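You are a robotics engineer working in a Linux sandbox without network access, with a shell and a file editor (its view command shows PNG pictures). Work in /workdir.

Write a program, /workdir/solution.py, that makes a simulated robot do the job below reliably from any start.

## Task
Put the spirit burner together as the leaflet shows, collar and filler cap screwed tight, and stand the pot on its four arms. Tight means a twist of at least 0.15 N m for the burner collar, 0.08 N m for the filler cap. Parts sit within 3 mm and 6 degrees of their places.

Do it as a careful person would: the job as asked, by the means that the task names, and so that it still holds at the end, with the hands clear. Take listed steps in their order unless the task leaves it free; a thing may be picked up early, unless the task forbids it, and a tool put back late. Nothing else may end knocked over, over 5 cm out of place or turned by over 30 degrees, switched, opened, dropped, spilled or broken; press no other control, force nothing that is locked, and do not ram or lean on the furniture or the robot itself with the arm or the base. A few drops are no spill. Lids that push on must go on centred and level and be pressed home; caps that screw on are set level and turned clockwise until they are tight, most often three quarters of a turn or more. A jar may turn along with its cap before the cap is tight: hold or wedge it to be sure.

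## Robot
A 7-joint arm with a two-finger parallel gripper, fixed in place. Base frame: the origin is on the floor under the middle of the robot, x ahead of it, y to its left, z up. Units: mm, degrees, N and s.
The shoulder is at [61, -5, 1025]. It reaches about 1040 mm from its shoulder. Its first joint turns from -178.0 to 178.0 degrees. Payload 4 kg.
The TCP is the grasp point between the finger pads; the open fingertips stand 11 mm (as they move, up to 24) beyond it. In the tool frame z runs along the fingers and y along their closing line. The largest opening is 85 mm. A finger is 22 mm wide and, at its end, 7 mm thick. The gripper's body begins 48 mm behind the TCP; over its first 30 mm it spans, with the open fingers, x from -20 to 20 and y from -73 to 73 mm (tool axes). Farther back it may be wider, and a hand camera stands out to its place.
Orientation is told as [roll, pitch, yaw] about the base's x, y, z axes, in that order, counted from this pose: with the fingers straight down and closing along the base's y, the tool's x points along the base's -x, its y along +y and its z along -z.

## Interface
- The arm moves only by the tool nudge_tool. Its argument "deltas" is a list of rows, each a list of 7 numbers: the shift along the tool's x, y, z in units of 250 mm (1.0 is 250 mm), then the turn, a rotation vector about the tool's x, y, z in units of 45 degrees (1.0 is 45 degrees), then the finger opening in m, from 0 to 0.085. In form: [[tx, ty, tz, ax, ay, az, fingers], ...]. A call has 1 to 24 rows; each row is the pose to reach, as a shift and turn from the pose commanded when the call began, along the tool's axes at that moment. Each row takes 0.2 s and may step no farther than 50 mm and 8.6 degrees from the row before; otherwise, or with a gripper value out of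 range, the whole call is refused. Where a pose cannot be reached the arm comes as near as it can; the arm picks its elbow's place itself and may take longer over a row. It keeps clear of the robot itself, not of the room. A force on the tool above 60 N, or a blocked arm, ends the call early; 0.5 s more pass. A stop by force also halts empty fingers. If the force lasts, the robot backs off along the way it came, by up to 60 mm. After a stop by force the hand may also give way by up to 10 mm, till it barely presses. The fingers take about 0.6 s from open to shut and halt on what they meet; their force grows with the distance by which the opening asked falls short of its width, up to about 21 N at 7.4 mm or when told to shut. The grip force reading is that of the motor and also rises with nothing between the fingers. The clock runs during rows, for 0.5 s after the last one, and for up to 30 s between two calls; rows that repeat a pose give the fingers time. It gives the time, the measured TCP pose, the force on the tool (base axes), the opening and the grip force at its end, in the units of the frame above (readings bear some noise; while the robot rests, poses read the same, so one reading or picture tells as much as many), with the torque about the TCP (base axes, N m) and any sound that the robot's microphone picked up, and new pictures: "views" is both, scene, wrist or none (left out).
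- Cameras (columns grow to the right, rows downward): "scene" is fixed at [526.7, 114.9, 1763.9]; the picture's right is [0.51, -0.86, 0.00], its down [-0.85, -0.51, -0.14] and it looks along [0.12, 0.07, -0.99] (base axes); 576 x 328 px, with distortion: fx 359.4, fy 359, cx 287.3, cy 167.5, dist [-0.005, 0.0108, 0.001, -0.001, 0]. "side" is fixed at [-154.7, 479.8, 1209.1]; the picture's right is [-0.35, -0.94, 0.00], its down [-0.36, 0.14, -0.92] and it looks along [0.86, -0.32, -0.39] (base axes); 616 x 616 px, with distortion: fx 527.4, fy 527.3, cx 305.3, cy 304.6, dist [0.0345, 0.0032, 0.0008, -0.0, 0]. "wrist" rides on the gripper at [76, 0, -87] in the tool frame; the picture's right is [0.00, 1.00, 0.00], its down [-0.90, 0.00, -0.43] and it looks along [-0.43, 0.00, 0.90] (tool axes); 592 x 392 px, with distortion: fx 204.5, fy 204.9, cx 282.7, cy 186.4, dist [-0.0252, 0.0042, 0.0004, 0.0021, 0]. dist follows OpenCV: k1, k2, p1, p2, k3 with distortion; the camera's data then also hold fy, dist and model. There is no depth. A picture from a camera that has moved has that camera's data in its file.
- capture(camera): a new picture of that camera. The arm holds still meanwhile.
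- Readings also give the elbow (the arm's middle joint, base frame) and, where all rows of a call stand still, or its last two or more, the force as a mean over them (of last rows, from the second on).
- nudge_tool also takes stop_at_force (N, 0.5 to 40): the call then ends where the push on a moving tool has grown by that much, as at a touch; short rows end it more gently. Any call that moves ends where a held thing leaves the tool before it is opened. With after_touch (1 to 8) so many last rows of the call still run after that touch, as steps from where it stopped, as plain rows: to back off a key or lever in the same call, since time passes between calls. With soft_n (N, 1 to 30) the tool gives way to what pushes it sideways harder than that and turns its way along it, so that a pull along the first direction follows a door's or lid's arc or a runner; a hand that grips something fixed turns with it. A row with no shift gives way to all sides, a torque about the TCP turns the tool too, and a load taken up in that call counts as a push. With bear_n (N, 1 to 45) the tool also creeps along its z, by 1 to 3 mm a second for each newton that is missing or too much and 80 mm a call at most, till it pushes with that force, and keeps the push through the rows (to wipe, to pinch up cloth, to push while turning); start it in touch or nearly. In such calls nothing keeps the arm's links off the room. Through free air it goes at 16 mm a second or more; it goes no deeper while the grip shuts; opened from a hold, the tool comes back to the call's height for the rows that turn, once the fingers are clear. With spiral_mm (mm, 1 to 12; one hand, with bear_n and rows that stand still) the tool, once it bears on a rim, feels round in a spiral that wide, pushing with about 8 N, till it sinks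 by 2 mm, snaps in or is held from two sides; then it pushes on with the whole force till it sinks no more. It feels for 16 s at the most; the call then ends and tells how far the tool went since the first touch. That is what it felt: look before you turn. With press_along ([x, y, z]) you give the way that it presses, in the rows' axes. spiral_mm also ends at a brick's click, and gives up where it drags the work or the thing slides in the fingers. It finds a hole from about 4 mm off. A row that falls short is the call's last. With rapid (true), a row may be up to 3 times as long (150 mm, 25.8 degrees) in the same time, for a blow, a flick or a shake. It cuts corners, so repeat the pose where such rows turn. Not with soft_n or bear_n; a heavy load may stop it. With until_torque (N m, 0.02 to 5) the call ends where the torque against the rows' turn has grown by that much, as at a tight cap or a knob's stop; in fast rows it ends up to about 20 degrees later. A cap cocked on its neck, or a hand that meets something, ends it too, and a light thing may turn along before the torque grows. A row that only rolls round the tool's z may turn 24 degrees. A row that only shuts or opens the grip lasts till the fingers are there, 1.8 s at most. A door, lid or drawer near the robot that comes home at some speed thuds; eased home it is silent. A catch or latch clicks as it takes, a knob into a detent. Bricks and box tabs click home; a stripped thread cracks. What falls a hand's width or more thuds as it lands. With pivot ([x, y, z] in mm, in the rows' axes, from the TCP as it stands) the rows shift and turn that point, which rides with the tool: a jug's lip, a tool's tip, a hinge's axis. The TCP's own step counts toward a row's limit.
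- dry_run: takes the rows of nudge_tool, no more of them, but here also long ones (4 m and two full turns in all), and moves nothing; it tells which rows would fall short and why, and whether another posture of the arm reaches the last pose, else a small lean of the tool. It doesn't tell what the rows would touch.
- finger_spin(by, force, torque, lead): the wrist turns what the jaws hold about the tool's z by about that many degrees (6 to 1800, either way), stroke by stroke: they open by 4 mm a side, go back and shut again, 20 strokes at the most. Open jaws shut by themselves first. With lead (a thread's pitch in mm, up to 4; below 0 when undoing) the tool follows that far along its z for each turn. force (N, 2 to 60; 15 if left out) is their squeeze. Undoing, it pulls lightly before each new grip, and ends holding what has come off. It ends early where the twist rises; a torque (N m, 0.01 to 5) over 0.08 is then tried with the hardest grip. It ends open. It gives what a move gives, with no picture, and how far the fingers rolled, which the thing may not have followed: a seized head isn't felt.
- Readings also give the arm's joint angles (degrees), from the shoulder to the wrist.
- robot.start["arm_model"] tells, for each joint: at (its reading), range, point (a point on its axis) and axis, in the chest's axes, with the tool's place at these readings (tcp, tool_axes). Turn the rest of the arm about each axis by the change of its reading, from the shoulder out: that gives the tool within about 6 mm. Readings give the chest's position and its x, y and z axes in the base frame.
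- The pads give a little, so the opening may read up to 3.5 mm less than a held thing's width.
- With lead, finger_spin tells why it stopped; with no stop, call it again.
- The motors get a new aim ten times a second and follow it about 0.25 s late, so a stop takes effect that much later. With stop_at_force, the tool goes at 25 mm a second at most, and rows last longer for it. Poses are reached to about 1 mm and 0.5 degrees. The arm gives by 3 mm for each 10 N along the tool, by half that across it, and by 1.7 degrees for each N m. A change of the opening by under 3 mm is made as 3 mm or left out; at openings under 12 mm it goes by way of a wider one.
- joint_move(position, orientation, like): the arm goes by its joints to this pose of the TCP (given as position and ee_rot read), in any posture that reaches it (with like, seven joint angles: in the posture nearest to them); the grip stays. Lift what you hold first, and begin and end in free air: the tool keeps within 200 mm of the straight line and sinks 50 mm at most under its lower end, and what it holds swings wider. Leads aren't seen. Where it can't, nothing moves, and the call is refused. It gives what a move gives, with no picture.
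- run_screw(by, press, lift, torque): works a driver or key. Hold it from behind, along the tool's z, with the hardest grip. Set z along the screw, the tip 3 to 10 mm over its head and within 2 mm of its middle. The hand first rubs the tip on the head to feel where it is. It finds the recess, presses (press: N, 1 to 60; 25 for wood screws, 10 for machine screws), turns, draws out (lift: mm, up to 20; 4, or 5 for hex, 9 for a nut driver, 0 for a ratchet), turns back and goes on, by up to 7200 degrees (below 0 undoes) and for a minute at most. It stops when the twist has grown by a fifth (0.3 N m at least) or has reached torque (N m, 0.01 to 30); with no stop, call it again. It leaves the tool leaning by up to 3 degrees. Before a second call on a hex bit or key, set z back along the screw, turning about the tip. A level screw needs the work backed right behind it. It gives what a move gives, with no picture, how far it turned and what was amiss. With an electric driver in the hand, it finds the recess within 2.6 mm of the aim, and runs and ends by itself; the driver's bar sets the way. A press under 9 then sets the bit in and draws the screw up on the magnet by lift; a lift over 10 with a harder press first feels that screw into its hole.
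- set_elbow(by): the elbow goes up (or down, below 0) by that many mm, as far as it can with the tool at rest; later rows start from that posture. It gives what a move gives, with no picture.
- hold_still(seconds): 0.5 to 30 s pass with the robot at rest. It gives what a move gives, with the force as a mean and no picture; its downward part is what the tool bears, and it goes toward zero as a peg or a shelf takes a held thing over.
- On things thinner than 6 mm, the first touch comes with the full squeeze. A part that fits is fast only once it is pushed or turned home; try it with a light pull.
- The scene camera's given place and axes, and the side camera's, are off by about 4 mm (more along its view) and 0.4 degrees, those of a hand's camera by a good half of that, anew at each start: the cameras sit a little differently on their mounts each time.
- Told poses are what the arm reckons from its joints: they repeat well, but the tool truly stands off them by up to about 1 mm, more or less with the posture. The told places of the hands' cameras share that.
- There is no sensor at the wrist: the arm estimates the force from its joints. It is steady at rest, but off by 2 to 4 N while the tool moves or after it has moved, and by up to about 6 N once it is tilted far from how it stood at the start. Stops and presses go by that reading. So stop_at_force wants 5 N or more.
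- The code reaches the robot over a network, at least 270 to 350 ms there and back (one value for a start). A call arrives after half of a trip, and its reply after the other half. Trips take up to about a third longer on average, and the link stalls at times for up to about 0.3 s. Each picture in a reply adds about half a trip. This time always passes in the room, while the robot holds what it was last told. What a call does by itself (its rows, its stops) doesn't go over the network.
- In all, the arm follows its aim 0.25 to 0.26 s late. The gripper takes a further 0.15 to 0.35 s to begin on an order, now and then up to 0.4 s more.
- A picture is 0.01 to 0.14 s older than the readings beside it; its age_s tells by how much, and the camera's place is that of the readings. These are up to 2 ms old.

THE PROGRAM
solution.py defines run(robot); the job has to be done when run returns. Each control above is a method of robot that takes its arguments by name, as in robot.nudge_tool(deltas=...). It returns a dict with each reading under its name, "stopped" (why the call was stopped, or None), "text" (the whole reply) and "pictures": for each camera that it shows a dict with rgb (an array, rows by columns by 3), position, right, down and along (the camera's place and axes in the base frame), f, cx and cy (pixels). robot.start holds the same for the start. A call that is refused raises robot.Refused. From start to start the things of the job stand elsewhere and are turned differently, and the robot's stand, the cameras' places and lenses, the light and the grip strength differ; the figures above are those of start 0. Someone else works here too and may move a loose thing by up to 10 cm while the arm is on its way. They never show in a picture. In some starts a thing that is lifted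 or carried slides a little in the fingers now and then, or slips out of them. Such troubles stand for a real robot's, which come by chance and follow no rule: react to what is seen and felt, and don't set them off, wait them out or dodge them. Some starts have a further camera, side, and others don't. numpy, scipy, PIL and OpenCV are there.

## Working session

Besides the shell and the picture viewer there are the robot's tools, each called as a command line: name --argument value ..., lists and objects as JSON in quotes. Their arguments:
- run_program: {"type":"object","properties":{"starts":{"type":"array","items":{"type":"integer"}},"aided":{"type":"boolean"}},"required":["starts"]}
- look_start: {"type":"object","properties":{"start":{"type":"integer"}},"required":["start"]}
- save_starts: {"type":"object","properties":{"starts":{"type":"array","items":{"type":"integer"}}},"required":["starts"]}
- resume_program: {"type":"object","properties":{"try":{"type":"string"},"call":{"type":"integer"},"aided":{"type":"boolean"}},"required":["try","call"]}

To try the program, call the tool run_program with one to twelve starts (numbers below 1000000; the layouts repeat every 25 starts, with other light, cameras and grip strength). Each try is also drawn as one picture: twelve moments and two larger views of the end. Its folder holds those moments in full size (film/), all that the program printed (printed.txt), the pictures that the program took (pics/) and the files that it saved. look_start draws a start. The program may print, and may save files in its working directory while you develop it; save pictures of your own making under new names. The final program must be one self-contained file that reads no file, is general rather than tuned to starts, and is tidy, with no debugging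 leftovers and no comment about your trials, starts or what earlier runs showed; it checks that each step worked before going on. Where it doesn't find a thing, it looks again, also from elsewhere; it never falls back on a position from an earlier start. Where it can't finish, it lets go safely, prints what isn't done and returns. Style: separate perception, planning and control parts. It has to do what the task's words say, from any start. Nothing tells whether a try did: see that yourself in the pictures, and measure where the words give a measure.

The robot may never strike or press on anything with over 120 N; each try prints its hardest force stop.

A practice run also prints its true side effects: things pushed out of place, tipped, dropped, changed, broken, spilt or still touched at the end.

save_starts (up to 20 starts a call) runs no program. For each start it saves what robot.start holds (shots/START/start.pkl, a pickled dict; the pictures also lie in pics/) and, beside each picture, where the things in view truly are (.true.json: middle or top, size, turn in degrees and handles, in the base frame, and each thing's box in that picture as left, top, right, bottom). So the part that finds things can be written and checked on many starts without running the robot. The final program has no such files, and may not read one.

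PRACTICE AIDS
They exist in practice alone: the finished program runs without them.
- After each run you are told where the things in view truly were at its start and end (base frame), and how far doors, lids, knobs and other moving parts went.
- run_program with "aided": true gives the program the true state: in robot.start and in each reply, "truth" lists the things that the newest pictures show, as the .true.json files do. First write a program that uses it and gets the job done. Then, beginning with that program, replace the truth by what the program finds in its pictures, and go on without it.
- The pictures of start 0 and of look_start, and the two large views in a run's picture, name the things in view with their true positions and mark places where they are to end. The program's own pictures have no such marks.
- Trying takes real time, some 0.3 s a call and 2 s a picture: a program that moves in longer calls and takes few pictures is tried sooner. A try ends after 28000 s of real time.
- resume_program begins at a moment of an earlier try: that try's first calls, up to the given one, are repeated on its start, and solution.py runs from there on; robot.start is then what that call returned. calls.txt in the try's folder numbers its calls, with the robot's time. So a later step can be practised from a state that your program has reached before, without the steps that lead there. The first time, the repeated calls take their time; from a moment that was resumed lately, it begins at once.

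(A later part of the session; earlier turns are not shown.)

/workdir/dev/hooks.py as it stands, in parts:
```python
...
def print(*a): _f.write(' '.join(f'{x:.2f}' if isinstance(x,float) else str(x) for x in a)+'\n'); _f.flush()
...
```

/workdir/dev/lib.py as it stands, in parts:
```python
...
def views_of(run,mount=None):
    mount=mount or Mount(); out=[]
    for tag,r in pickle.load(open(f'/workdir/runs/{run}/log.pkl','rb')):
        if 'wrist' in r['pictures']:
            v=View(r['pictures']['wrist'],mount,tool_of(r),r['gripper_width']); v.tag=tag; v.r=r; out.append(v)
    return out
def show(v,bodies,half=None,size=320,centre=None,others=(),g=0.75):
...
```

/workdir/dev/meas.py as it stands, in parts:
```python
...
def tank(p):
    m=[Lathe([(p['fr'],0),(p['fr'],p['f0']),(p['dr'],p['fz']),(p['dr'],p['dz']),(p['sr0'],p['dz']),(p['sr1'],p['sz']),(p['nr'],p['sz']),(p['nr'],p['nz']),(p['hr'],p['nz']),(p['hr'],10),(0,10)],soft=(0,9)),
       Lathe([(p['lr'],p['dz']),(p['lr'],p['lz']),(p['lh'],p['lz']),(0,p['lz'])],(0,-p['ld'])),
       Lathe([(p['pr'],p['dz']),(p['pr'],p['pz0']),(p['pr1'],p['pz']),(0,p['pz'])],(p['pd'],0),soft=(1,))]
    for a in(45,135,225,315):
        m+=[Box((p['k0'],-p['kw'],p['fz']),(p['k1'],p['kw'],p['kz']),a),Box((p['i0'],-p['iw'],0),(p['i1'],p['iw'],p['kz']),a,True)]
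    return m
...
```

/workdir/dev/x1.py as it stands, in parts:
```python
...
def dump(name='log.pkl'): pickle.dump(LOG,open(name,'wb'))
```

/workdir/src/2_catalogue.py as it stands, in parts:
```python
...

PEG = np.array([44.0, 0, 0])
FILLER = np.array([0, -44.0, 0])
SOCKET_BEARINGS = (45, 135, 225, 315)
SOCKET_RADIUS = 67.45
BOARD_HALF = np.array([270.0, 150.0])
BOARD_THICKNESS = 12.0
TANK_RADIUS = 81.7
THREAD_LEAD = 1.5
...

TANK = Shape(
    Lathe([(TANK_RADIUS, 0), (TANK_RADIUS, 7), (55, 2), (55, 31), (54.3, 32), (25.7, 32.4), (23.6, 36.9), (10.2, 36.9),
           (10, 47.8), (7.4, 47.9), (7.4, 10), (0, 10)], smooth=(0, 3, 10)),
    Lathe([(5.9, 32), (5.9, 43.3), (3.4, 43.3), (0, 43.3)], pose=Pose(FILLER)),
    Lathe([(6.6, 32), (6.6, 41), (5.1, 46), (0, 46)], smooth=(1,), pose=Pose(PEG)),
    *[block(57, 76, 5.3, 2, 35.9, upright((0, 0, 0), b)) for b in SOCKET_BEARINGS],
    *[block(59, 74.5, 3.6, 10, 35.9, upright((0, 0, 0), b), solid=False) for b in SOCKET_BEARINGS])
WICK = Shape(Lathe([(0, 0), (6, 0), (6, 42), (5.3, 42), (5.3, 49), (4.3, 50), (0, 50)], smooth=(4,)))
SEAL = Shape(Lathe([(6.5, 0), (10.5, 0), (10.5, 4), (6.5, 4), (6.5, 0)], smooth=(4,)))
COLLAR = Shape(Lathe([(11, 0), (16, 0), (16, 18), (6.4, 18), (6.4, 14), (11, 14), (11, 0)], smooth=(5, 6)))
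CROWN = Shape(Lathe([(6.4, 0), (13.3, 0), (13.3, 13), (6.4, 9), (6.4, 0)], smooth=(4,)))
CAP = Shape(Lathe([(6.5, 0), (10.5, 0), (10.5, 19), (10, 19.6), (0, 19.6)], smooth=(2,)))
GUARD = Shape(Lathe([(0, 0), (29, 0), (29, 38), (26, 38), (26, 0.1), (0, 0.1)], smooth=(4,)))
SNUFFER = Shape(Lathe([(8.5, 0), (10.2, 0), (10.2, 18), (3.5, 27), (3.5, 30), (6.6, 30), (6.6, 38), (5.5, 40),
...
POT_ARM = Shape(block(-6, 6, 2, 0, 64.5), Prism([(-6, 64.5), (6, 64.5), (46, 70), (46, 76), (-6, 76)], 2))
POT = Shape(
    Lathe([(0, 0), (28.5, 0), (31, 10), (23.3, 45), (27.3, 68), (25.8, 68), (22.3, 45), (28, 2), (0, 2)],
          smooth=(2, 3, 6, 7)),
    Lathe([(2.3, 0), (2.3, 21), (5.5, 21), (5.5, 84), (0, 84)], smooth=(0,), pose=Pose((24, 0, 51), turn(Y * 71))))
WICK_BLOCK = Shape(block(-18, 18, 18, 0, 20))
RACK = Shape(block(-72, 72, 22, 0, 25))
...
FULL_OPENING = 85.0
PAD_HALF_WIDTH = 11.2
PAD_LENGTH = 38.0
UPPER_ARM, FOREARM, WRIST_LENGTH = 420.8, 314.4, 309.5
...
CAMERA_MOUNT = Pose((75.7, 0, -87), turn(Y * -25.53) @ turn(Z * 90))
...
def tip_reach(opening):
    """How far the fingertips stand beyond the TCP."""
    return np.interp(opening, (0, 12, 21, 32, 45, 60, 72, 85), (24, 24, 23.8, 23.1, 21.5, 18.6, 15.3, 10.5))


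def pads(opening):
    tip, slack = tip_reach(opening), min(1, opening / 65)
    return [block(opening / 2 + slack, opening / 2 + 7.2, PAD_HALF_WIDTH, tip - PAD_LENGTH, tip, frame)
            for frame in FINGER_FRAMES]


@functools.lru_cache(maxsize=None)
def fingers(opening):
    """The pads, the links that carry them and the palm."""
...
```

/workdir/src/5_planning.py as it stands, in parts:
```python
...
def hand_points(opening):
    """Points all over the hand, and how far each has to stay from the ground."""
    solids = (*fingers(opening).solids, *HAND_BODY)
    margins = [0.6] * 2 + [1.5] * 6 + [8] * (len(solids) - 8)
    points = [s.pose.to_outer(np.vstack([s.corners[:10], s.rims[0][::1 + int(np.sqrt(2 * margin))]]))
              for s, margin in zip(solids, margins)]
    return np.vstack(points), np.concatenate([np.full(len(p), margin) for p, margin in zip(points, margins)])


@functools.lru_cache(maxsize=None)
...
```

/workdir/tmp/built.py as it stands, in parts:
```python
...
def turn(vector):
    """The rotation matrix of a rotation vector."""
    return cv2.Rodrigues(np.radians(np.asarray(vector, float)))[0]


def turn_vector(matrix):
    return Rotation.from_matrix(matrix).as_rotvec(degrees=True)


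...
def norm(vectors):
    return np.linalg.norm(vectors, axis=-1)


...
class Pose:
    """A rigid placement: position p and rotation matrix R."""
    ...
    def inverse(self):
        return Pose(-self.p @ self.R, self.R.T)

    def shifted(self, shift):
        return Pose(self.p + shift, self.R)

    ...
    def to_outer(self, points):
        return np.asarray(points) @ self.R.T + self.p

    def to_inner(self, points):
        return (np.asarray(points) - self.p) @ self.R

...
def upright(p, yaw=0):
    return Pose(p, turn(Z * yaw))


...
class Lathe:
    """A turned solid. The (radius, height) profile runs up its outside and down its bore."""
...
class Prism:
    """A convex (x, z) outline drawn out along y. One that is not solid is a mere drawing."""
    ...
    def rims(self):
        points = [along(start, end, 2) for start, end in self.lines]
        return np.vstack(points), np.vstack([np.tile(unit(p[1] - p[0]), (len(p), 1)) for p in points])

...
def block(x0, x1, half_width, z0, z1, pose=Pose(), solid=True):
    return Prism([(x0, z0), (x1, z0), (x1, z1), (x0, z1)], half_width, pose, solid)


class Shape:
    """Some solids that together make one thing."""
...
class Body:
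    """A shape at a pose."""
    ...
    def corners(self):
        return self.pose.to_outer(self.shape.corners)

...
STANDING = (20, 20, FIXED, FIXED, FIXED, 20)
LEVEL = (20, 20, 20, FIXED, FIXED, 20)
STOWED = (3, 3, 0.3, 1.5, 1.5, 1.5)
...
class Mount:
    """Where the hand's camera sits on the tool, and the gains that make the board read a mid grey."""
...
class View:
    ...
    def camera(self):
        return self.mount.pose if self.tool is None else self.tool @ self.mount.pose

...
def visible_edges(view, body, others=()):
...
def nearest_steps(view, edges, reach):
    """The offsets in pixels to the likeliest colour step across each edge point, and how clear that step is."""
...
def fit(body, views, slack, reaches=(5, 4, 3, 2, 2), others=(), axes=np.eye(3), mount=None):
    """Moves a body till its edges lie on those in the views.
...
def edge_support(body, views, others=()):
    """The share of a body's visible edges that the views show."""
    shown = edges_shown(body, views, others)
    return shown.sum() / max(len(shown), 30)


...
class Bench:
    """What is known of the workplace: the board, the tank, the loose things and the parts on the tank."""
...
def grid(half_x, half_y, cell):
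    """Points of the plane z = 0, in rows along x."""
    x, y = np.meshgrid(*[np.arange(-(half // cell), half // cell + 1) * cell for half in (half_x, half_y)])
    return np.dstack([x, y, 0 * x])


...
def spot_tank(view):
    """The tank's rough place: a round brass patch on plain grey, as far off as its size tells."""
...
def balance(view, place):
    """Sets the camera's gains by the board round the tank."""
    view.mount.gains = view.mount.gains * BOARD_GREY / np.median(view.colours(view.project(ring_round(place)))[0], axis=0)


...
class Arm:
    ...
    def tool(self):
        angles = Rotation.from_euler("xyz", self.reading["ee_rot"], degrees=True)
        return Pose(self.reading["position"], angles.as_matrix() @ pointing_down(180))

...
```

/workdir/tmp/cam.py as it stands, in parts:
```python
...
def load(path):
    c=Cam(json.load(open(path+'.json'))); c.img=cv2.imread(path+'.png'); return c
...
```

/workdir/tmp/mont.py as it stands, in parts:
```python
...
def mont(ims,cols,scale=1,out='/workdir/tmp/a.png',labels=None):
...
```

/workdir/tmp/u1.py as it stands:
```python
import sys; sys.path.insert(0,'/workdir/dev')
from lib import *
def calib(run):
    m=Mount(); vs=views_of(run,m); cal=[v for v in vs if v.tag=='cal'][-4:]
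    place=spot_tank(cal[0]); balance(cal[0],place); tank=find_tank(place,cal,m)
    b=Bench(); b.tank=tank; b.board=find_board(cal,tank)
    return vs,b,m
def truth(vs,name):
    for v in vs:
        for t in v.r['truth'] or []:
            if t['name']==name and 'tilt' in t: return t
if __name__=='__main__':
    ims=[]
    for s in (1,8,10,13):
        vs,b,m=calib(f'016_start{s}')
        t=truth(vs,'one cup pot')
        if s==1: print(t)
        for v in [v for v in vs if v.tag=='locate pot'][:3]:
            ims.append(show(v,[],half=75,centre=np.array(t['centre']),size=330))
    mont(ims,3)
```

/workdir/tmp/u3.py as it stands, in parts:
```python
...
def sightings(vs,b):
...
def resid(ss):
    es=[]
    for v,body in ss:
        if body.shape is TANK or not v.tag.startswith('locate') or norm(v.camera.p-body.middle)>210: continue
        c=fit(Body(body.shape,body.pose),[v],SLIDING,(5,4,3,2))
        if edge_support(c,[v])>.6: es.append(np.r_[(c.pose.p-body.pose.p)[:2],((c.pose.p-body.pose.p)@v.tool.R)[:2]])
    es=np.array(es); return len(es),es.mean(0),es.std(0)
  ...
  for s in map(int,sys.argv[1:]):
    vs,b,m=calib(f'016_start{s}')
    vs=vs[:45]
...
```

View /workdir/tmp/a.png

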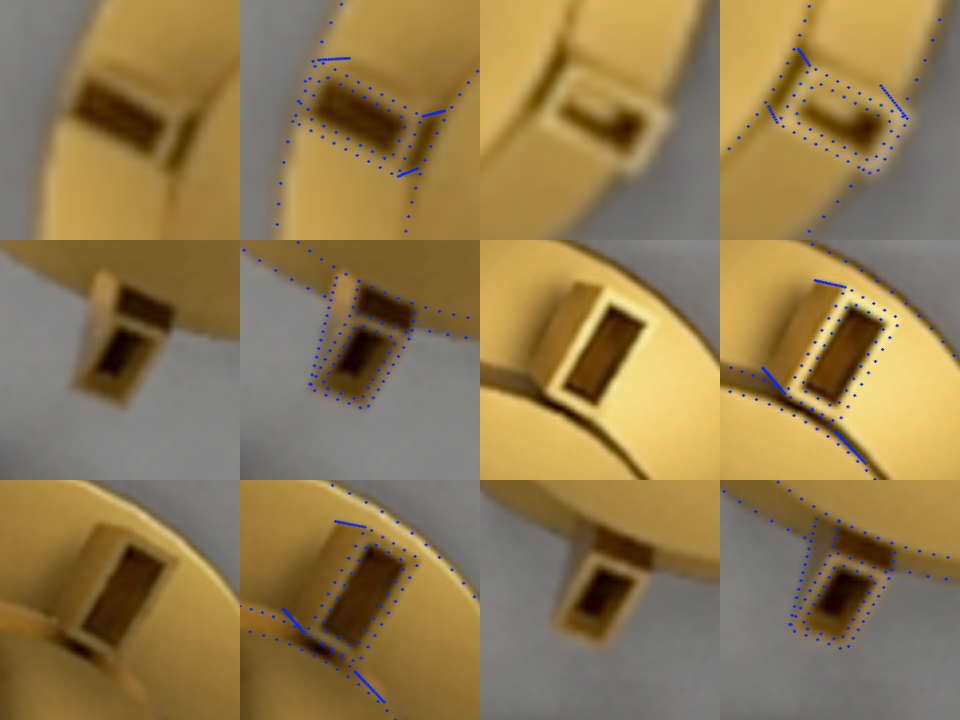

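```bash
cd /workdir && python3 - <<'E'
p='src/2_catalogue.py'; s=open(p).read()
a=s.index('TANK = Shape('); b=s.index('WICK = Shape(')
s=s[:a]+'''TANK = Shape(
    Lathe([(82, 0), (TANK_RADIUS, 7.2), (55, 2), (55, 31), (54, 32), (25.4, 32.4), (23.4, 37), (10.4, 37),
           (9.7, 47.7), (7.4, 47.9), (7.4, 10), (0, 10)], smooth=(0, 3, 10)),
    Lathe([(5.7, 32), (5.5, 43.1), (3.4, 43.2), (0, 43.2)], pose=Pose(FILLER)),
    Lathe([(6.5, 32), (6.5, 41), (5.1, 46), (0, 46)], smooth=(1,), pose=Pose(PEG)),
    *[block(56.6, 75.3, 5.3, 2, 36, upright((0, 0, 0), b)) for b in SOCKET_BEARINGS],
    *[block(58.5, 73.5, 3.5, 10, 36, upright((0, 0, 0), b), solid=False) for b in SOCKET_BEARINGS])
'''+s[b:]
s=s.replace('TANK_RADIUS = 81.7','TANK_RADIUS = 81.2').replace('[44.0, 0, 0]','[43.0, 0, 0]').replace('[0, -44.0, 0]','[0, -43.0, 0]').replace('SOCKET_RADIUS = 67.45','SOCKET_RADIUS = 66.0').replace('(26, 38), (26, 0.1)','(25.8, 38), (25.8, 0.1)').replace('(13.3, 0), (13.3, 13), (6.4, 9), (6.4, 0)','(13.4, 0), (13.5, 13), (6.6, 9), (6.6, 0)').replace('Lathe([(6.4, 0), (13.4','Lathe([(6.6, 0), (13.4')
open(p,'w').write(s)
E
cd tmp; python3 u4.py | grep -v "^('seal\|^('snuffer\|^('c\|^('g"; (python3 u3.py 1 3 4 5 10 > o1 &  python3 u3.py 13 17 19 23 24 > o2; wait); cat o1 o2 | grep start
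```

```text
('tank', 'sock'): False x 58.5 -0.04 | False x 73.5 +0.10 | False y 3.5 +0.08 | False z 36.0 +0.15 | True x 56.6 -0.00 | True x 75.3 +0.02 | True y 5.3 -0.01 | True z 36.0 -0.10 | 
('tank', 0): 10.4 37.0 r +0.25 | 10.4 37.0 wall +0.16 | 10.4 37.0 z +0.00 | 23.4 37.0 r +0.02 | 23.4 37.0 z -0.08 | 25.4 32.4 r +0.05 | 25.4 32.4 wall -0.13 | 25.4 32.4 z -0.08 | 54.0 32.0 r +0.03 | 54.0 32.0 z +0.02 | 55.0 2.0 r -0.12 | 55.0 2.0 wall +0.58 | 55.0 2.0 z +0.09 | 7.4 47.9 r +0.04 | 7.4 47.9 z +0.02 | 81.2 7.2 r -0.07 | 81.2 7.2 z -0.01 | 82.0 0.0 wall -0.14 | 9.7 47.7 r -0.03 | 9.7 47.7 z -0.17 | 
('tank', 1): dx +0.02 | dy -0.04 | 3.4 43.2 r -0.05 | 3.4 43.2 z +0.11 | 5.5 43.1 r -0.34 | 5.5 43.1 z -0.17 | 5.7 32.0 r -0.06 | 5.7 32.0 wall +0.18 | 5.7 32.0 z +0.26 | 
('tank', 2): dx -0.00 | dy -0.01 | 5.1 46.0 r -0.05 | 5.1 46.0 z -0.01 | 6.5 32.0 r -0.06 | 6.5 32.0 wall +0.00 | 6.5 32.0 z +0.02 | 6.5 41.0 wall +0.08 | 
0 mount [ 1.79 -2.91  1.03] [-0.03 -0.19 -0.04] doff [-0.02 -0.06 -0.04]
1 mount [0.33 1.46 1.21] [-0.33 -0.12  0.03] doff [ 0.01 -0.04  0.06]
2 mount [-1.57  0.11 -0.81] [0.02 0.11 0.11] doff [-0.04 -0.04  0.  ]
3 mount [-0.51  0.78 -3.71] [-0.07  0.27 -0.11] doff [ 0.02 -0.01 -0.02]
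4 mount [-0.49  0.31  5.07] [-0.03 -0.04  0.29] doff [ 0.08 -0.06  0.18]
5 mount [-1.26 -1.01  3.08] [-0.21 -0.09 -0.01] doff [-0.03 -0.04 -0.01]
6 mount [-1.89 -0.47  1.26] [-0.27 -0.12 -0.07] doff [0.02 0.02 0.03]
7 mount [ 1.33  2.12 -7.68] [0.03 0.1  0.13] doff [ 0.01 -0.04 -0.  ]
start 1 mount [ 1.8  -2.87 -0.8 ] [-0.09 -0.19  0.04] 48 [-0.61 -0.11 -0.67 -0.23] [0.97 1.   0.86 1.03]
start 3 mount [ 0.01  0.88 -3.61] [-0.39  0.   -0.33] 49 [ 0.02 -0.22 -0.59 -0.07] [1.28 1.07 1.09 1.14]
start 4 mount [-1.66 -0.56  0.32] [-0.11  0.15 -0.27] 32 [-0.39  0.5   0.7  -0.11] [1.05 1.33 0.98 1.34]
start 5 mount [-0.63  0.39 -5.61] [-0.14  0.31 -0.29] 29 [ 0.29 -0.8  -0.78  0.36] [1.16 1.1  0.96 1.28]
start 10 mount [-0.54 -0.96 -1.51] [-0.07 -0.28 -0.53] 21 [ 0.92  0.72  0.02 -0.35] [1.01 1.1  1.31 1.33]
start 13 mount [-0.37  0.58  1.73] [-0.14 -0.03  0.75] 39 [ 0.9  -0.71 -1.03  0.5 ] [1.29 1.3  1.4  1.19]
start 17 mount [1.96 4.33 1.97] [-0.33  0.09  0.81] 21 [-1.24  0.1  -1.2  -0.15] [1.11 1.24 1.18 1.22]
start 19 mount [-1.28 -1.81  0.94] [-0.37 -0.07 -0.36] 43 [ 0.05 -0.3  -0.57 -0.05] [1.27 1.07 0.91 1.3 ]
start 23 mount [-1.87 -1.23 -2.13] [-0.34 -0.13 -0.59] 29 [-0.42  0.03 -0.38 -0.38] [1.24 1.41 1.15 1.45]
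start 24 mount [ 1.09  1.07 -7.82] [-0.14  0.19 -0.43] 43 [-0.16 -0.35 -0.81  0.15] [1.23 1.3  1.2  1.11]
```

```bash
cd /workdir/tmp && cat > u6.py <<'E'
from u3 import *
def ev(vs,b):
    ss=sightings(vs,b); dz=b.tank.pose.p[2]-737
    for v,body in ss: body.pose=body.pose.shifted(Z*dz)
    return dz.round(2),*resid(ss)
for s in map(int,sys.argv[1:]):
    vs,b,m=calib(f'016_start{s}'); vs=vs[:45]
    print('start',s,m.pose.p-CAMERA_MOUNT.p,turn_vector(m.pose.R@CAMERA_MOUNT.R.T),*ev(vs,b))
    cal=[v for v in vs if v.tag=='cal'][-4:]; sv=[v for v in vs if v.tag=='survey'][:8]
    sv=[v for v in sv if edge_support(b.tank,[v])>.3 and len(visible_edges(v,b.tank).pixels)>300]
    m.pose=CAMERA_MOUNT if 0 else m.pose
    fit(b.tank,sv+cal,LEVEL,(4,3,2,2),mount=m)
    print('   +',len(sv),m.pose.p-CAMERA_MOUNT.p,turn_vector(m.pose.R@CAMERA_MOUNT.R.T),*ev(vs,b))
E
(python3 u6.py 1 3 4 5 10 > o1 &  python3 u6.py 13 17 19 23 24 > o2; wait); cat o1 o2
```

```text
start 1 [ 1.8  -2.87 -0.8 ] [-0.09 -0.19  0.04] 1.95 53 [-0.58  0.13 -0.12 -0.23] [0.42 0.51 0.61 0.59]
   + 6 [ 1.85 -2.86 -0.53] [-0.07 -0.22 -0.04] 1.76 53 [-0.6   0.15 -0.13 -0.24] [0.41 0.49 0.62 0.57]
start 3 [ 0.01  0.88 -3.61] [-0.39  0.   -0.33] 2.15 53 [ 0.11 -0.07 -0.06 -0.04] [0.58 0.57 0.64 0.52]
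   + 6 [ 0.03  1.52 -3.5 ] [-0.34 -0.03  0.05] 2.18 54 [ 0.3  -0.14 -0.07  0.2 ] [0.34 0.29 0.31 0.41]
start 4 [-1.66 -0.56  0.32] [-0.11  0.15 -0.27] -2.99 36 [ 0.07  0.32  0.11 -0.03] [0.54 0.49 0.56 0.55]
   + 5 [-1.41  0.02  0.24] [-0.08  0.08  0.12] -3.01 36 [0.3  0.14 0.2  0.28] [0.45 0.43 0.3  0.54]
start 5 [-0.63  0.39 -5.61] [-0.14  0.31 -0.29] 2.49 29 [ 0.62 -0.91 -0.    0.62] [0.2  0.35 0.81 0.58]
   + 4 [-0.45  0.75 -5.62] [-0.11  0.27 -0.1 ] 2.34 29 [ 0.73 -0.95  0.04  0.73] [0.22 0.29 0.83 0.59]
start 10 [-0.54 -0.96 -1.51] [-0.07 -0.28 -0.53] 3.3 28 [ 0.89  0.79  0.69 -0.35] [0.49 0.48 0.68 0.91]
   + 4 [-0.53 -0.44 -1.27] [ 0.01 -0.25 -0.31] 2.73 28 [ 1.    0.73  0.72 -0.18] [0.29 0.39 0.59 0.93]
start 13 [-0.37  0.58  1.73] [-0.14 -0.03  0.75] 2.02 41 [ 0.71 -0.64 -0.53  0.44] [0.72 0.62 0.88 0.76]
   + 6 [-0.25  0.39  2.07] [-0.01 -0.09  0.3 ] 1.92 41 [ 0.33 -0.61 -0.42  0.14] [0.3  0.27 0.51 0.43]
start 17 [1.96 4.33 1.97] [-0.33  0.09  0.81] 1.93 23 [-0.95 -0.07 -0.46  0.08] [0.51 0.69 0.92 0.76]
   + 6 [2.14 4.11 2.5 ] [-0.12  0.01  0.2 ] 1.61 23 [-1.16  0.08 -0.61 -0.24] [0.28 0.41 0.67 0.85]
start 19 [-1.28 -1.81  0.94] [-0.37 -0.07 -0.36] 2.05 46 [ 0.2   0.01 -0.03  0.03] [0.46 0.53 0.56 0.46]
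   + 5 [-1.3  -1.02  0.95] [-0.23 -0.06 -0.02] 1.96 47 [ 0.26  0.02 -0.01  0.16] [0.36 0.33 0.36 0.39]
start 23 [-1.87 -1.23 -2.13] [-0.34 -0.13 -0.59] 2.74 36 [-0.4   0.08  0.09 -0.4 ] [0.66 0.68 0.79 0.53]
   + 5 [-1.88 -0.37 -2.2 ] [-0.27 -0.1  -0.05] 2.67 35 [0.02 0.2  0.14 0.06] [0.29 0.39 0.36 0.35]
start 24 [ 1.09  1.07 -7.82] [-0.14  0.19 -0.43] 2.59 45 [ 0.13 -0.21  0.04  0.05] [0.75 0.55 0.72 0.64]
   + 4 [ 1.38  2.   -7.7 ] [-0.06  0.08  0.1 ] 2.48 45 [ 0.26 -0.26 -0.05  0.31] [0.42 0.31 0.43 0.35]
```

```bash
cd /workdir/tmp && cat > u7.py <<'E'
from u3 import *
ims=[]; store={}
for s in (1,3,4,5,10,13,17,19,23,24):
    vs,b,m=calib(f'016_start{s}'); vs=vs[:45]
    cal=[v for v in vs if v.tag=='cal'][-4:]; sv=[v for v in vs if v.tag=='survey'][:8]
    sv=[v for v in sv if edge_support(b.tank,[v])>.3 and len(visible_edges(v,b.tank).pixels)>300]
    fit(b.tank,sv+cal,LEVEL,(4,3,2,2),mount=m)
    dz=b.tank.pose.p[2]-737; m.pose=m.pose.shifted(Z*dz); store[s]=(m.pose.p,m.pose.R)
    out=[]
    for k in (0,1):
        ps=[fit(Body(Shape(pads(v.opening)[k]),v.tool),[v],(3,3,1e-3,1e-3,1e-3,1e-3),(4,3,2,2),axes=v.tool.R) for v in cal]
        out.append(np.array([v.tool.to_inner(p.pose.p)[:2] for v,p in zip(cal,ps)]).mean(0))
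    print(s,cal[0].opening,m.pose.p-CAMERA_MOUNT.p,*out)
    if s in(4,3):
      for v in cal[2:]:
        for sg in (1,-1):
            c=v.tool.to_outer((0,sg*45,-2)); ims+=[show(v,[Body(Shape(*pads(v.opening)),v.tool)],half=24,centre=c,size=260,g=.55)]
pickle.dump(store,open('mounts.pkl','wb'))
mont(ims,4)
E
python3 u7.py
```

```text
1 85.3 [ 1.85 -2.86  1.23] [ 0.44 -1.04] [0.45 1.01]
3 85.2 [ 0.03  1.52 -1.32] [ 0.61 -1.11] [0.36 1.1 ]
4 85.3 [-1.41  0.02 -2.77] [ 0.79 -1.12] [0.8  1.15]
5 85.1 [-0.45  0.75 -3.29] [ 0.75 -1.03] [0.72 1.2 ]
10 85.2 [-0.53 -0.44  1.46] [ 0.77 -0.99] [0.7  1.13]
13 85.2 [-0.25  0.39  3.99] [ 0.7  -0.94] [0.57 1.08]
17 85.1 [2.14 4.11 4.11] [ 0.66 -0.84] [0.26 1.  ]
19 85.2 [-1.3  -1.02  2.91] [ 0.54 -0.81] [0.49 0.95]
23 85.3 [-1.88 -0.37  0.47] [ 0.6  -1.06] [0.51 1.06]
24 85.2 [ 1.38  2.   -5.22] [ 0.74 -1.02] [0.79 1.23]
```

View /workdir/tmp/a.png

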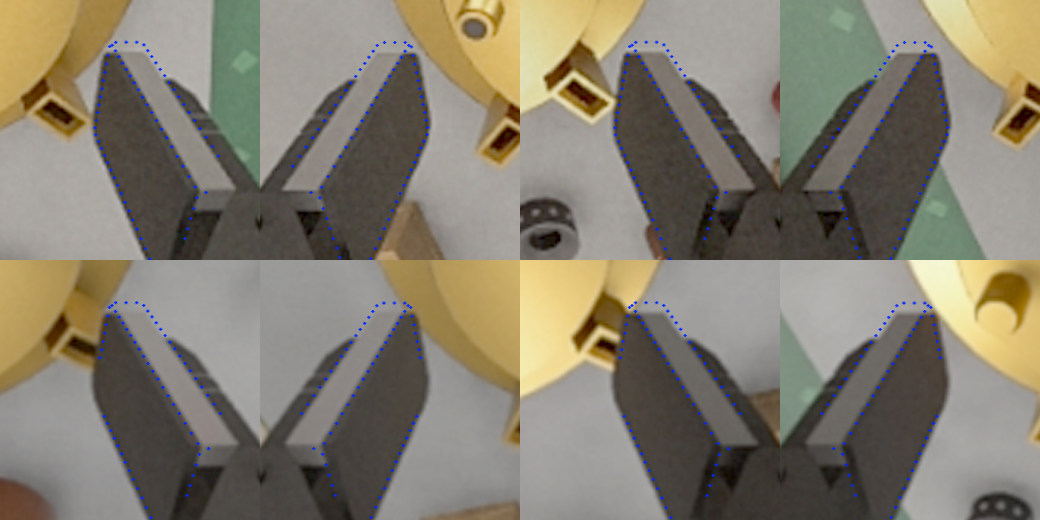

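```bash
cd /workdir/tmp && cat > u8.py <<'E'
from u3 import *
from scipy.optimize import minimize
store=pickle.load(open('mounts.pkl','rb')); V=[]
for s,(p,R) in store.items():
    m=Mount(); vs=views_of(f'016_start{s}',m); m.pose=Pose(p,R); cal=[v for v in vs if v.tag=='cal'][-4:]; balance(cal[0],spot_tank(cal[0])); V+=cal[1:]+[v for v in vs if v.tag=='survey'][:1]
def model(q,o):
    w,tip,base,inn,out,cx,cz=q
    ol=[(-w,base),(w,base),(w,tip-cz),(w-cx,tip),(cx-w,tip),(-w,tip-cz)]
    return Shape(*[Prism(ol,(out-inn)/2,Pose(Y*sg*(o/2+(out+inn)/2))) for sg in(1,-1)])
def cost(q):
    c=0;n=0
    for v in V:
        e=visible_edges(v,Body(model(q,v.opening),v.tool)); o,w=nearest_steps(v,e,3); c+=(w*np.exp(-(o/.8)**2)).sum(); n+=len(o)
    return -c/n
q=np.array([11.2,10.5,-27.5,0,6.2,1.5,1.5])
for st in (.8,.4,.2,.2,.1):
    for i in range(7):
        cs=[cost(q+np.eye(7)[i]*st*k) for k in(-2,-1,0,1,2)]; q[i]+=st*(np.argmin(cs)-2); q[5:]=np.maximum(q[5:],.3)
    print(q,min(cs))
mont([show(v,[Body(model(q,v.opening),v.tool)],half=24,centre=v.tool.to_outer((0,45*sg,-2)),size=260,g=.55) for v in V[4:10:4] for sg in(1,-1)],4)
E
time python3 u8.py
```

```text
[ 10.4  10.5 -26.7   1.6   4.6   0.3   0.3] nan
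[  9.6   9.7 -27.1   1.2   3.8   0.3   0.3] nan
[  9.2   9.3 -27.1   1.2   3.4   0.3   0.3] nan
[  8.8   8.9 -27.1   1.2   3.    0.3   0.3] nan
[  8.6   8.7 -27.2   1.2   2.8   0.3   0.3] nan/workdir/tmp/u8.py:14: RuntimeWarning: invalid value encountered in scalar divide
  return -c/n

real	0m12.538s
user	0m12.579s
sys	0m0.167s
```

View /workdir/tmp/a.png

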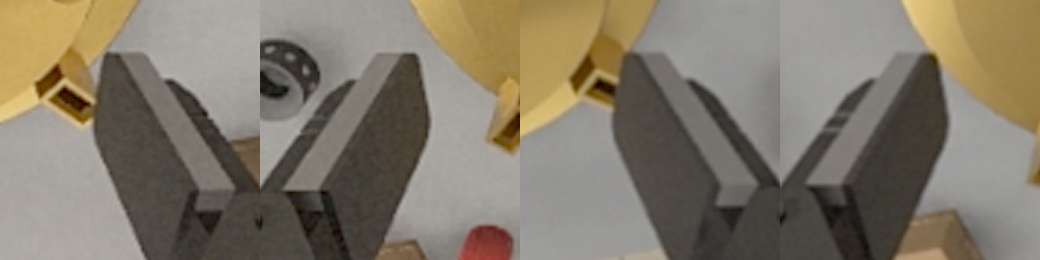

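```bash
cd /workdir/tmp && sed -i 's/^def model/for v in V: v.hand=[]\ndef model/' u8.py && python3 u8.py
```

```text
[ 11.2  10.5 -26.7   0.    6.2   3.1   3.1] -0.45946220244098246
[ 11.2  10.5 -26.7   0.    6.6   3.1   3.5] -0.5131651493088104
[ 11.   10.9 -26.5   0.2   6.8   2.7   3.7] -0.5474761851461684
[ 11.   11.1 -26.3   0.2   6.8   2.3   3.9] -0.5568718945795468
[ 10.9  11.2 -26.4   0.1   6.8   2.5   3.8] -0.5731951349696257
```

View /workdir/tmp/a.png

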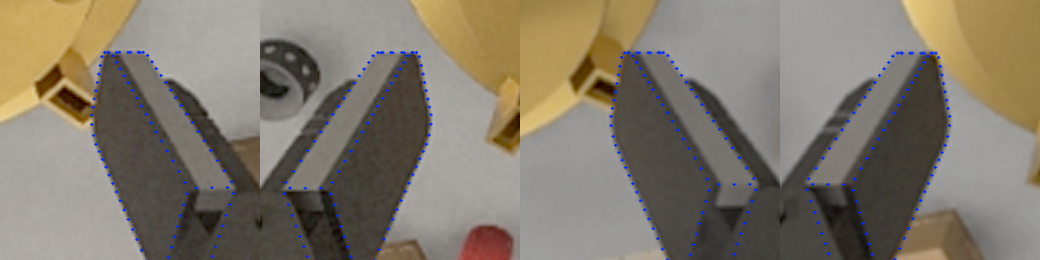

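```bash
cd /workdir && python3 - <<'E'
p='src/2_catalogue.py'; s=open(p).read()
a=s.index('def pads(opening)'); b=s.index('@functools.lru_cache(maxsize=None)\ndef fingers')
s=s[:a]+'''def pads(opening):
    tip = tip_reach(opening)
    half = [(PAD_HALF_WIDTH, tip - PAD_LENGTH), (PAD_HALF_WIDTH, tip - 3.7), (PAD_HALF_WIDTH - 2.5, tip)]
    outline = [(side * x, z) for x, z in half for side in (1, -1)]
    return [Prism(outline, 3.35, Pose(Y * side * (opening / 2 + 3.45))) for side in (1, -1)]


'''+s[b:]
s=s.replace('PAD_HALF_WIDTH = 11.2','PAD_HALF_WIDTH = 11.0').replace('PAD_LENGTH = 38.0','PAD_LENGTH = 37.5').replace('15.3, 10.5))','15.5, 11.1))')
s=s.replace('(5.7, 32), (5.5, 43.1), (3.4, 43.2), (0, 43.2)','(5.8, 32), (5.2, 43), (3.4, 43.2), (0, 43.2)')
open(p,'w').write(s)
p='src/5_planning.py'; s=open(p).read()
s=s.replace('''    margins = [0.6] * 2 + [1.5] * 6 + [8] * (len(solids) - 8)
    points = [s.pose.to_outer(np.vstack([s.corners[:10], s.rims[0][::1 + int(np.sqrt(2 * margin))]]))
              for s, margin in zip(solids, margins)]
''','''    margins = [0.6] * 2 + [1.5] * 6 + [8] * (len(solids) - 8)
    points = [s.pose.to_outer(np.vstack([s.corners[:12], s.rims[0][::1 + int(np.sqrt(2 * margin))]]))
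              for s, margin in zip(solids, margins)]
    points[0] = np.vstack([points[0], grid(1, 1, 1).reshape(-1, 3)[::2] * (PAD_HALF_WIDTH, opening / 2 + 7, 0)
                           + Z * tip_reach(opening)]) if 0 else points[0]
''') if 0 else s.replace('s.corners[:10]','s.corners[:12]')
open(p,'w').write(s)
p='tmp/u1.py'; s=open(p).read()
s=s.replace("    b=Bench();","""    sv=[v for v in vs if v.tag=='survey'][:8]; sv=[v for v in sv if edge_support(tank,[v])>.3 and len(visible_edges(v,tank).pixels)>300]
    fit(tank,sv+cal,LEVEL,(4,3,2,2),mount=m)
    b=Bench();""")
open(p,'w').write(s)
E
cd tmp; cat > u9.py <<'E'
from u3 import *
PV=[];AV=[]
for s in (1,3,4,5,8,10,13,17,19,23,24):
    vs,b,m=calib(f'016_start{s}'); print(s,b.tank.pose.p[2].round(2),end='; ')
    t=truth(vs,'one cup pot'); pose=upright((*t['centre'][:2],b.level),t['yaw'])@Pose((-35.5,0,0))
    pv=[v for v in vs if v.tag=='locate pot'][:3]; PV.append((pose,pv))
    av=[v for v in vs if v.tag=='locate pot arm 1'][:3]
    ts=[t for t in av[0].r['truth'] if t['name']=='pot arm']; t=min(ts,key=lambda t:sum(norm(v.camera.p-t['centre']) for v in av))
    AV.append((upright((*t['centre'][:2],b.level+3),t['yaw'])@Pose((-20,0,0)),av))
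for _,vv in PV+AV:
    for v in vv: v.r=None
pickle.dump((PV,AV),open('pv.pkl','wb'))
E
python3 u9.py; cat > u10.py <<'E'
from u3 import *
PV,AV=pickle.load(open('pv.pkl','rb'))
def model(q):
    rf,rb,zb,rw,zw,rr,zr,ri,hx,hz,ha,h0,h1,r0,r1,rs=q
    return Shape(Lathe([(0,0),(rf,0),(rb,zb),(rw,zw),(rr,zr),(ri,zr),(rw-1,zw),(rf-.5,2),(0,2)],smooth=(2,3,6,7)),Lathe([(rs,0),(rs,h0),(r0,h0),(r1,h1),(0,h1)],smooth=(0,),pose=Pose((hx,0,hz),turn(Y*ha))))
q=np.array([28.5,31,10,23.3,45,27.3,68,25.8,24,51,71,21,84,5.5,5.5,2.3])
def cost(q):
    sh=model(q); c=n=0
    for p,(_,vv) in zip(P,PV):
        for v in vv:
            e=visible_edges(v,Body(sh,p)); o,w=nearest_steps(v,e,3); c+=(w*np.exp(-(o/1.)**2)).sum(); n+=len(o)
    return -c/n
P=[p for p,_ in PV]
for st in (1,.6,.3,.2):
    P=[fit(Body(model(q),p),vv,STANDING).pose for p,(_,vv) in zip(P,PV)]
    for i in range(16):
        if i==8: continue
        cs=[cost(q+np.eye(16)[i]*st*k) for k in(-1,0,1)]; q[i]+=st*(np.argmin(cs)-1)
    print(q,min(cs))
print(np.array([(p0.inverse()@p).p for p,(p0,_) in zip(P,PV)]).mean(0),np.ptp(model(q).corners,axis=0))
mont([show(v,[Body(model(q),P[k])],half=62,size=330,centre=P[k].to_outer((15,0,40))) for k in(2,6) for v in PV[k][1]],3)
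E
time python3 u10.py
```

```text
1 736.64; 3 736.85; 4 736.95; 5 736.79; 8 736.96; 10 737.68; 13 736.91; 17 736.75; 19 736.69; 23 737.33; 24 736.92; [29.5 32.   9.  23.3 46.  26.3 67.  25.8 24.  50.  71.  21.  85.   5.5  5.5  3.3] -0.5526174215231815
[29.5 32.6  8.4 23.3 46.  25.7 66.4 25.8 24.  50.  71.  21.  85.   6.1  5.5  2.7] -0.6270722186109515
[29.5 32.6  8.4 23.3 45.7 25.4 66.1 25.5 24.  50.  71.  21.  84.7  5.8  5.8  3. ] -0.6988365955369064
[29.5 32.6  8.2 23.3 45.9 25.6 66.1 25.5 24.  50.  71.  21.  84.5  5.8  5.8  3. ] -0.7140032850904313
[-0.29  0.17 -0.  ] [138.37  65.19  82.99]
real	0m17.955s
user	0m17.568s
sys	0m0.583s
```

View /workdir/tmp/a.png

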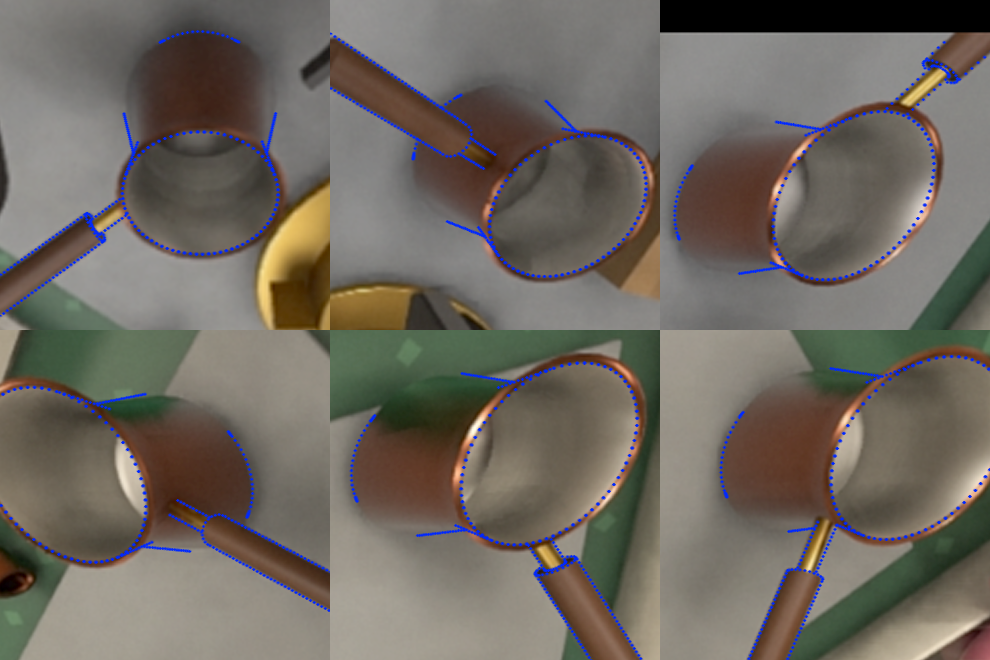

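```bash
cd /workdir/tmp && python3 - <<'E'
s=open('u10.py').read()
s=s.replace("(rw,zw),(rr,zr),(ri,zr),(rw-1,zw),(rf-.5,2),(0,2)],smooth=(2,3,6,7))","(rw,zw),(rr-1.5,zr-2),(rr,zr),(ri,zr+.2),(rw-1,zw),(rf-.5,2),(0,2)],smooth=(1,3,4,7,8))")
s=s.replace("[28.5,31,10,23.3,45,27.3,68,25.8,24,51,71,21,84,5.5,5.5,2.3]","[29.5,31,3,23.3,46,28,66,25.5,24,50,71,21,83,5.8,5.8,2.8]").replace("if i==8:","if i in(0,1,8):").replace("(1,.6,.3,.2)","(.5,.4,.3,.2)").replace("return -c/n","return -(c-.4*n)/1e4")
s=s.replace("for k in(2,6) for v in PV[k][1]],3)","for k in(6,9) for v in PV[k][1]],3)")
open('u10.py','w').write(s)
E
python3 u10.py
```

```text
[29.5 31.   3.5 23.8 46.5 28.  66.  25.5 24.  50.  71.  21.  82.5  5.8  5.8  2.8] -0.2676322179914342
[29.5 31.   3.9 24.2 46.9 28.  66.  25.5 24.  50.  71.  21.  82.5  5.8  5.8  2.8] -0.27789094109657736
[29.5 31.   4.2 24.5 47.2 28.  66.  25.5 24.  50.  71.  21.  82.5  5.8  5.8  2.8] -0.28248691717245367
[29.5 31.   4.  24.7 47.4 27.8 66.  25.5 24.  49.8 70.8 21.  82.5  5.8  5.8  3. ] -0.29276884047012763
[-0.3   0.18 -0.  ] [134.8   61.99  82.41]
```

View /workdir/tmp/a.png

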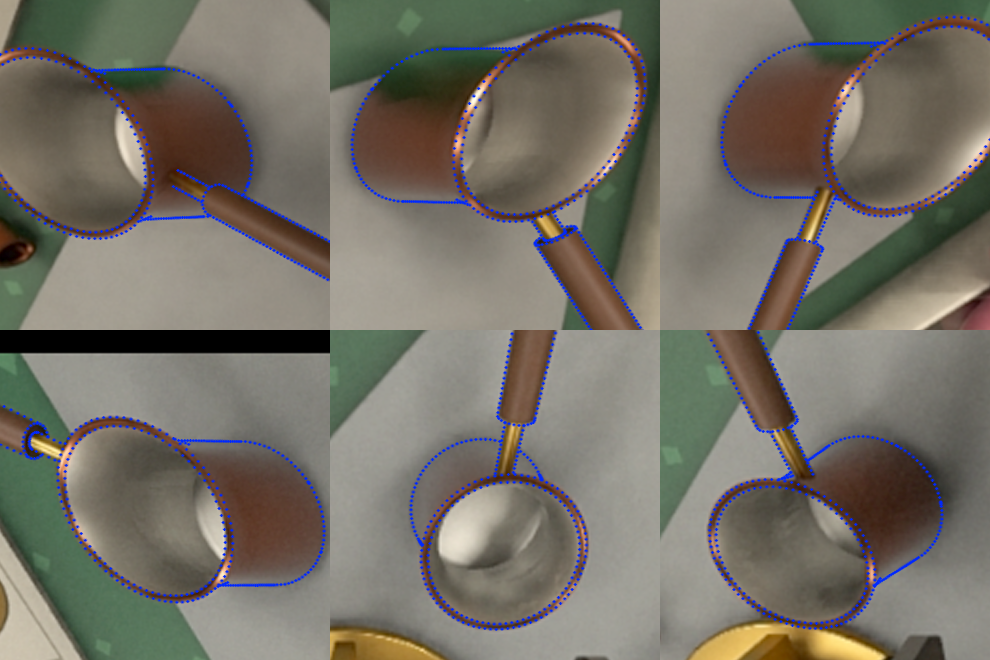

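```bash
cd /workdir && python3 - <<'E'
p='src/2_catalogue.py'; s=open(p).read()
a=s.index('POT = Shape('); b=s.index('WICK_BLOCK =')
s=s[:a]+'''POT = Shape(
    Lathe([(0, 0), (29.5, 0), (31, 4), (24.7, 47.5), (26.3, 64), (27.8, 66), (25.5, 66.2), (23.7, 47.5), (29, 2), (0, 2)],
          smooth=(1, 3, 4, 7, 8)),
    Lathe([(2.9, 0), (2.9, 21), (5.8, 21), (5.8, 82), (0, 82)], smooth=(0,), pose=Pose((24, 0, 49.8), turn(Y * 70.8))))
'''+s[b:]
open(p,'w').write(s)
E
cd tmp; cat > u11.py <<'E'
from u3 import *
PV,AV=pickle.load(open('pv.pkl','rb'))
P=[fit(Body(POT_ARM,p),vv,STOWED,(4,3,2,2)).pose for p,vv in AV]
for (p0,vv),p in zip(AV,P): d=p0.inverse()@p; print(d.p,turn_vector(d.R),round(edge_support(Body(POT_ARM,p),vv),2))
mont([show(v,bs,half=48,size=330,centre=P[k].to_outer((15,0,48)),g=.6) for k in(4,9) for bs in ([],[Body(POT_ARM,P[k])]) for v in AV[k][1]],3)
E
python3 u11.py
```

```text
[ 0.57  3.8  -0.57] [ 3.3  -1.64 -0.23] 0.49
[ 1.14 -0.04  0.22] [ 0.04 -1.6   0.42] 0.34
[ 0.74  2.17 -0.29] [ 1.7  -1.22 -0.33] 0.38
[ 0.88 -3.31  0.16] [-2.98 -1.63  0.28] 0.36
[ 0.72  3.57 -0.36] [ 2.55 -0.9  -0.59] 0.37
[ 2.39 -2.27 -0.13] [-2.1  -1.5   0.63] 0.31
[ 1.42  2.32 -0.12] [ 1.03 -1.78 -0.24] 0.34
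[ 0.89  3.69 -0.15] [ 3.07 -1.53 -0.44] 0.35
[-0.08  0.07 -0.26] [ 0.3  -1.29 -0.07] 0.33
[ 0.93 -1.68 -0.3 ] [-0.68 -1.66 -0.04] 0.37
[ 0.14 -2.15  0.13] [-1.48 -0.57  0.4 ] 0.38
```

View /workdir/tmp/a.png

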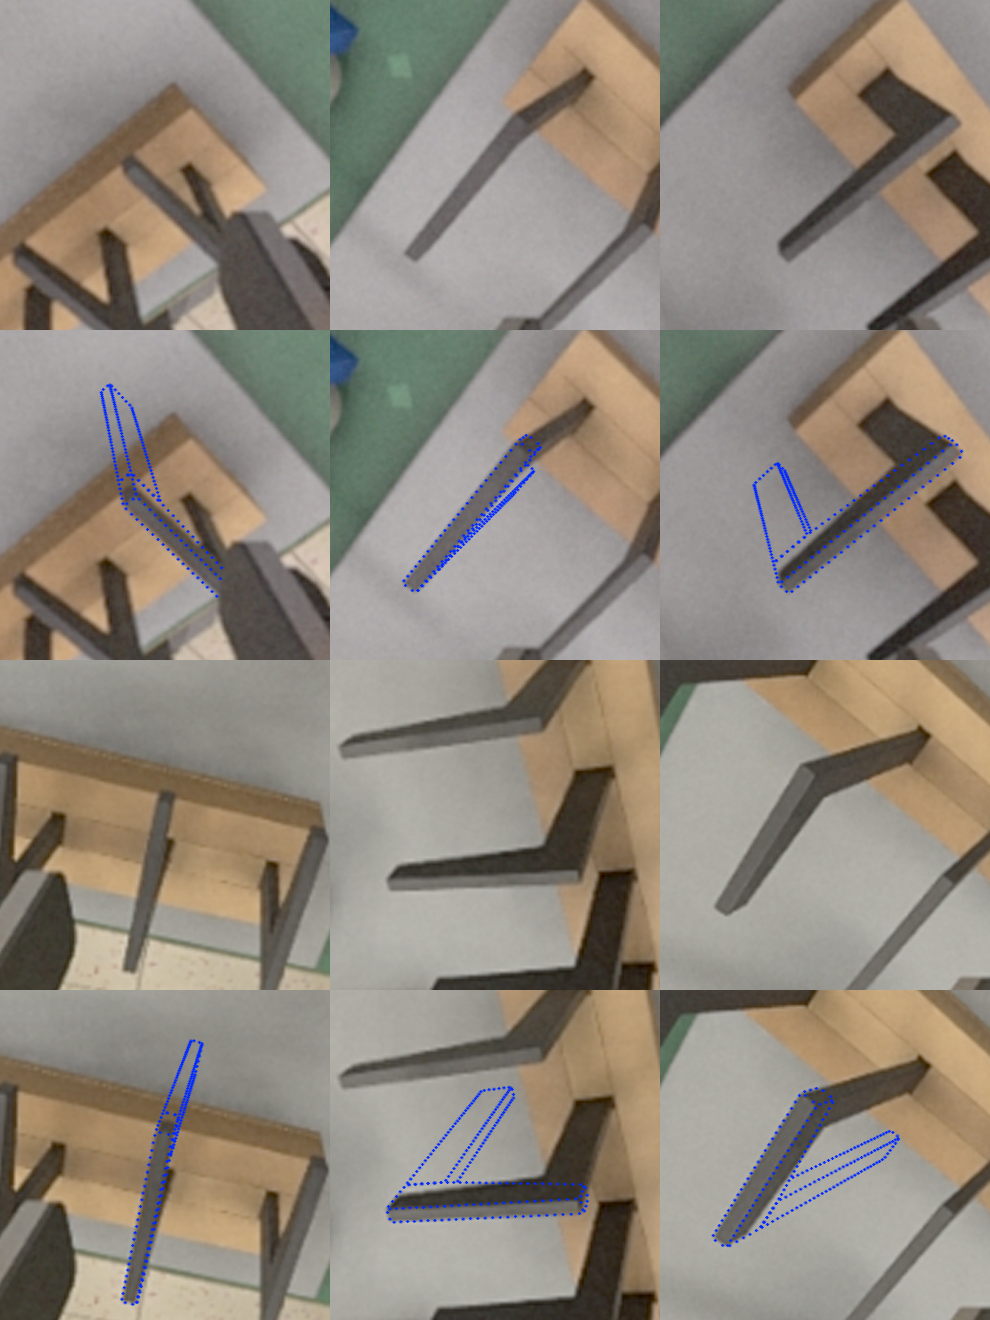

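```bash
cd /workdir/tmp && cat > u11.py <<'E'
from u3 import *
PV,AV=pickle.load(open('pv.pkl','rb'))
P0=[p@upright((40,0,0),180)@Pose((-1.5,0,0),turn(Y*1.8)) for p,_ in AV]
def model(q):
    w,t,zb,L,ze,H=q
    return Shape(block(-w,w,t,0,zb), Prism([(-w, zb), (w, zb), (L, ze), (L, H), (-w, H)], t))
q=np.array([6,2,64.5,46,70,76.])
def rack(p): return [Body(Shape(block(-22,22,22,0,25)),upright(p.p-Z*3,p.yaw))]
def cost(q):
    sh=model(q); c=n=0
    for p,p0,(_,vv) in zip(P,P0,AV):
        for v in vv:
            e=visible_edges(v,Body(sh,p),rack(p0)); o,w=nearest_steps(v,e,3); c+=(w*np.exp(-(o/1.)**2)).sum(); n+=len(o)
    return -c/n
P=P0
for st in (.6,.4,.3,.2,.1):
    P=[fit(Body(model(q),p),vv,(3,3,1e-3,1.5,1.5,1.5),(4,3,2,2),rack(p0)).pose for p,p0,(_,vv) in zip(P,P0,AV)]
    for i in range(6):
        cs=[cost(q+np.eye(6)[i]*st*k) for k in(-1,0,1)]; q[i]+=st*(np.argmin(cs)-1)
    print(q,min(cs))
for p0,p in zip(P0,P): d=p0.inverse()@p; print(d.p,turn_vector(d.R),end=' | ')
mont([show(v,[Body(model(q),P[k])],half=48,size=330,centre=P[k].to_outer((15,0,48)),g=.6,others=rack(P0[k])) for k in(9,) for v in AV[k][1]],3)
E
python3 u11.py
```

```text
[ 6.   2.  65.1 46.  70.6 76.6] -0.6585655502224363
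[ 5.6  2.  65.5 45.6 71.  77. ] -0.7129226869954739
[ 5.6  2.  65.8 45.9 71.  77. ] -0.7253628919008871
[ 5.8  1.8 65.6 45.9 70.8 77. ] -0.7383583914796364
[ 5.8  1.9 65.6 45.8 70.7 77.1] -0.7482022297897107
[0.9  0.14 0.1 ] [-0.19  0.2   0.02] | [-0.57  0.02  0.16] [ 0.07  0.47 -0.01] | [-0.19 -0.27  0.11] [-0.25  0.3  -0.01] | [-0.12 -1.11  0.11] [-0.3   0.31 -0.09] | [-0.75 -0.28  0.15] [-0.09  0.47 -0.1 ] | [ 1.36 -0.93  0.07] [-0.2   0.08 -0.18] | [-0.34 -0.89  0.13] [-0.01  0.38  0.  ] | [-0.33  0.63  0.18] [0.09 0.5  0.02] | [ 0.83 -0.11  0.08] [-0.38  0.15 -0.07] | [-0.08  0.41  0.19] [-0.31  0.52 -0.02] | [-0.57 -0.28  0.13] [-0.27  0.4  -0.08] | 
```

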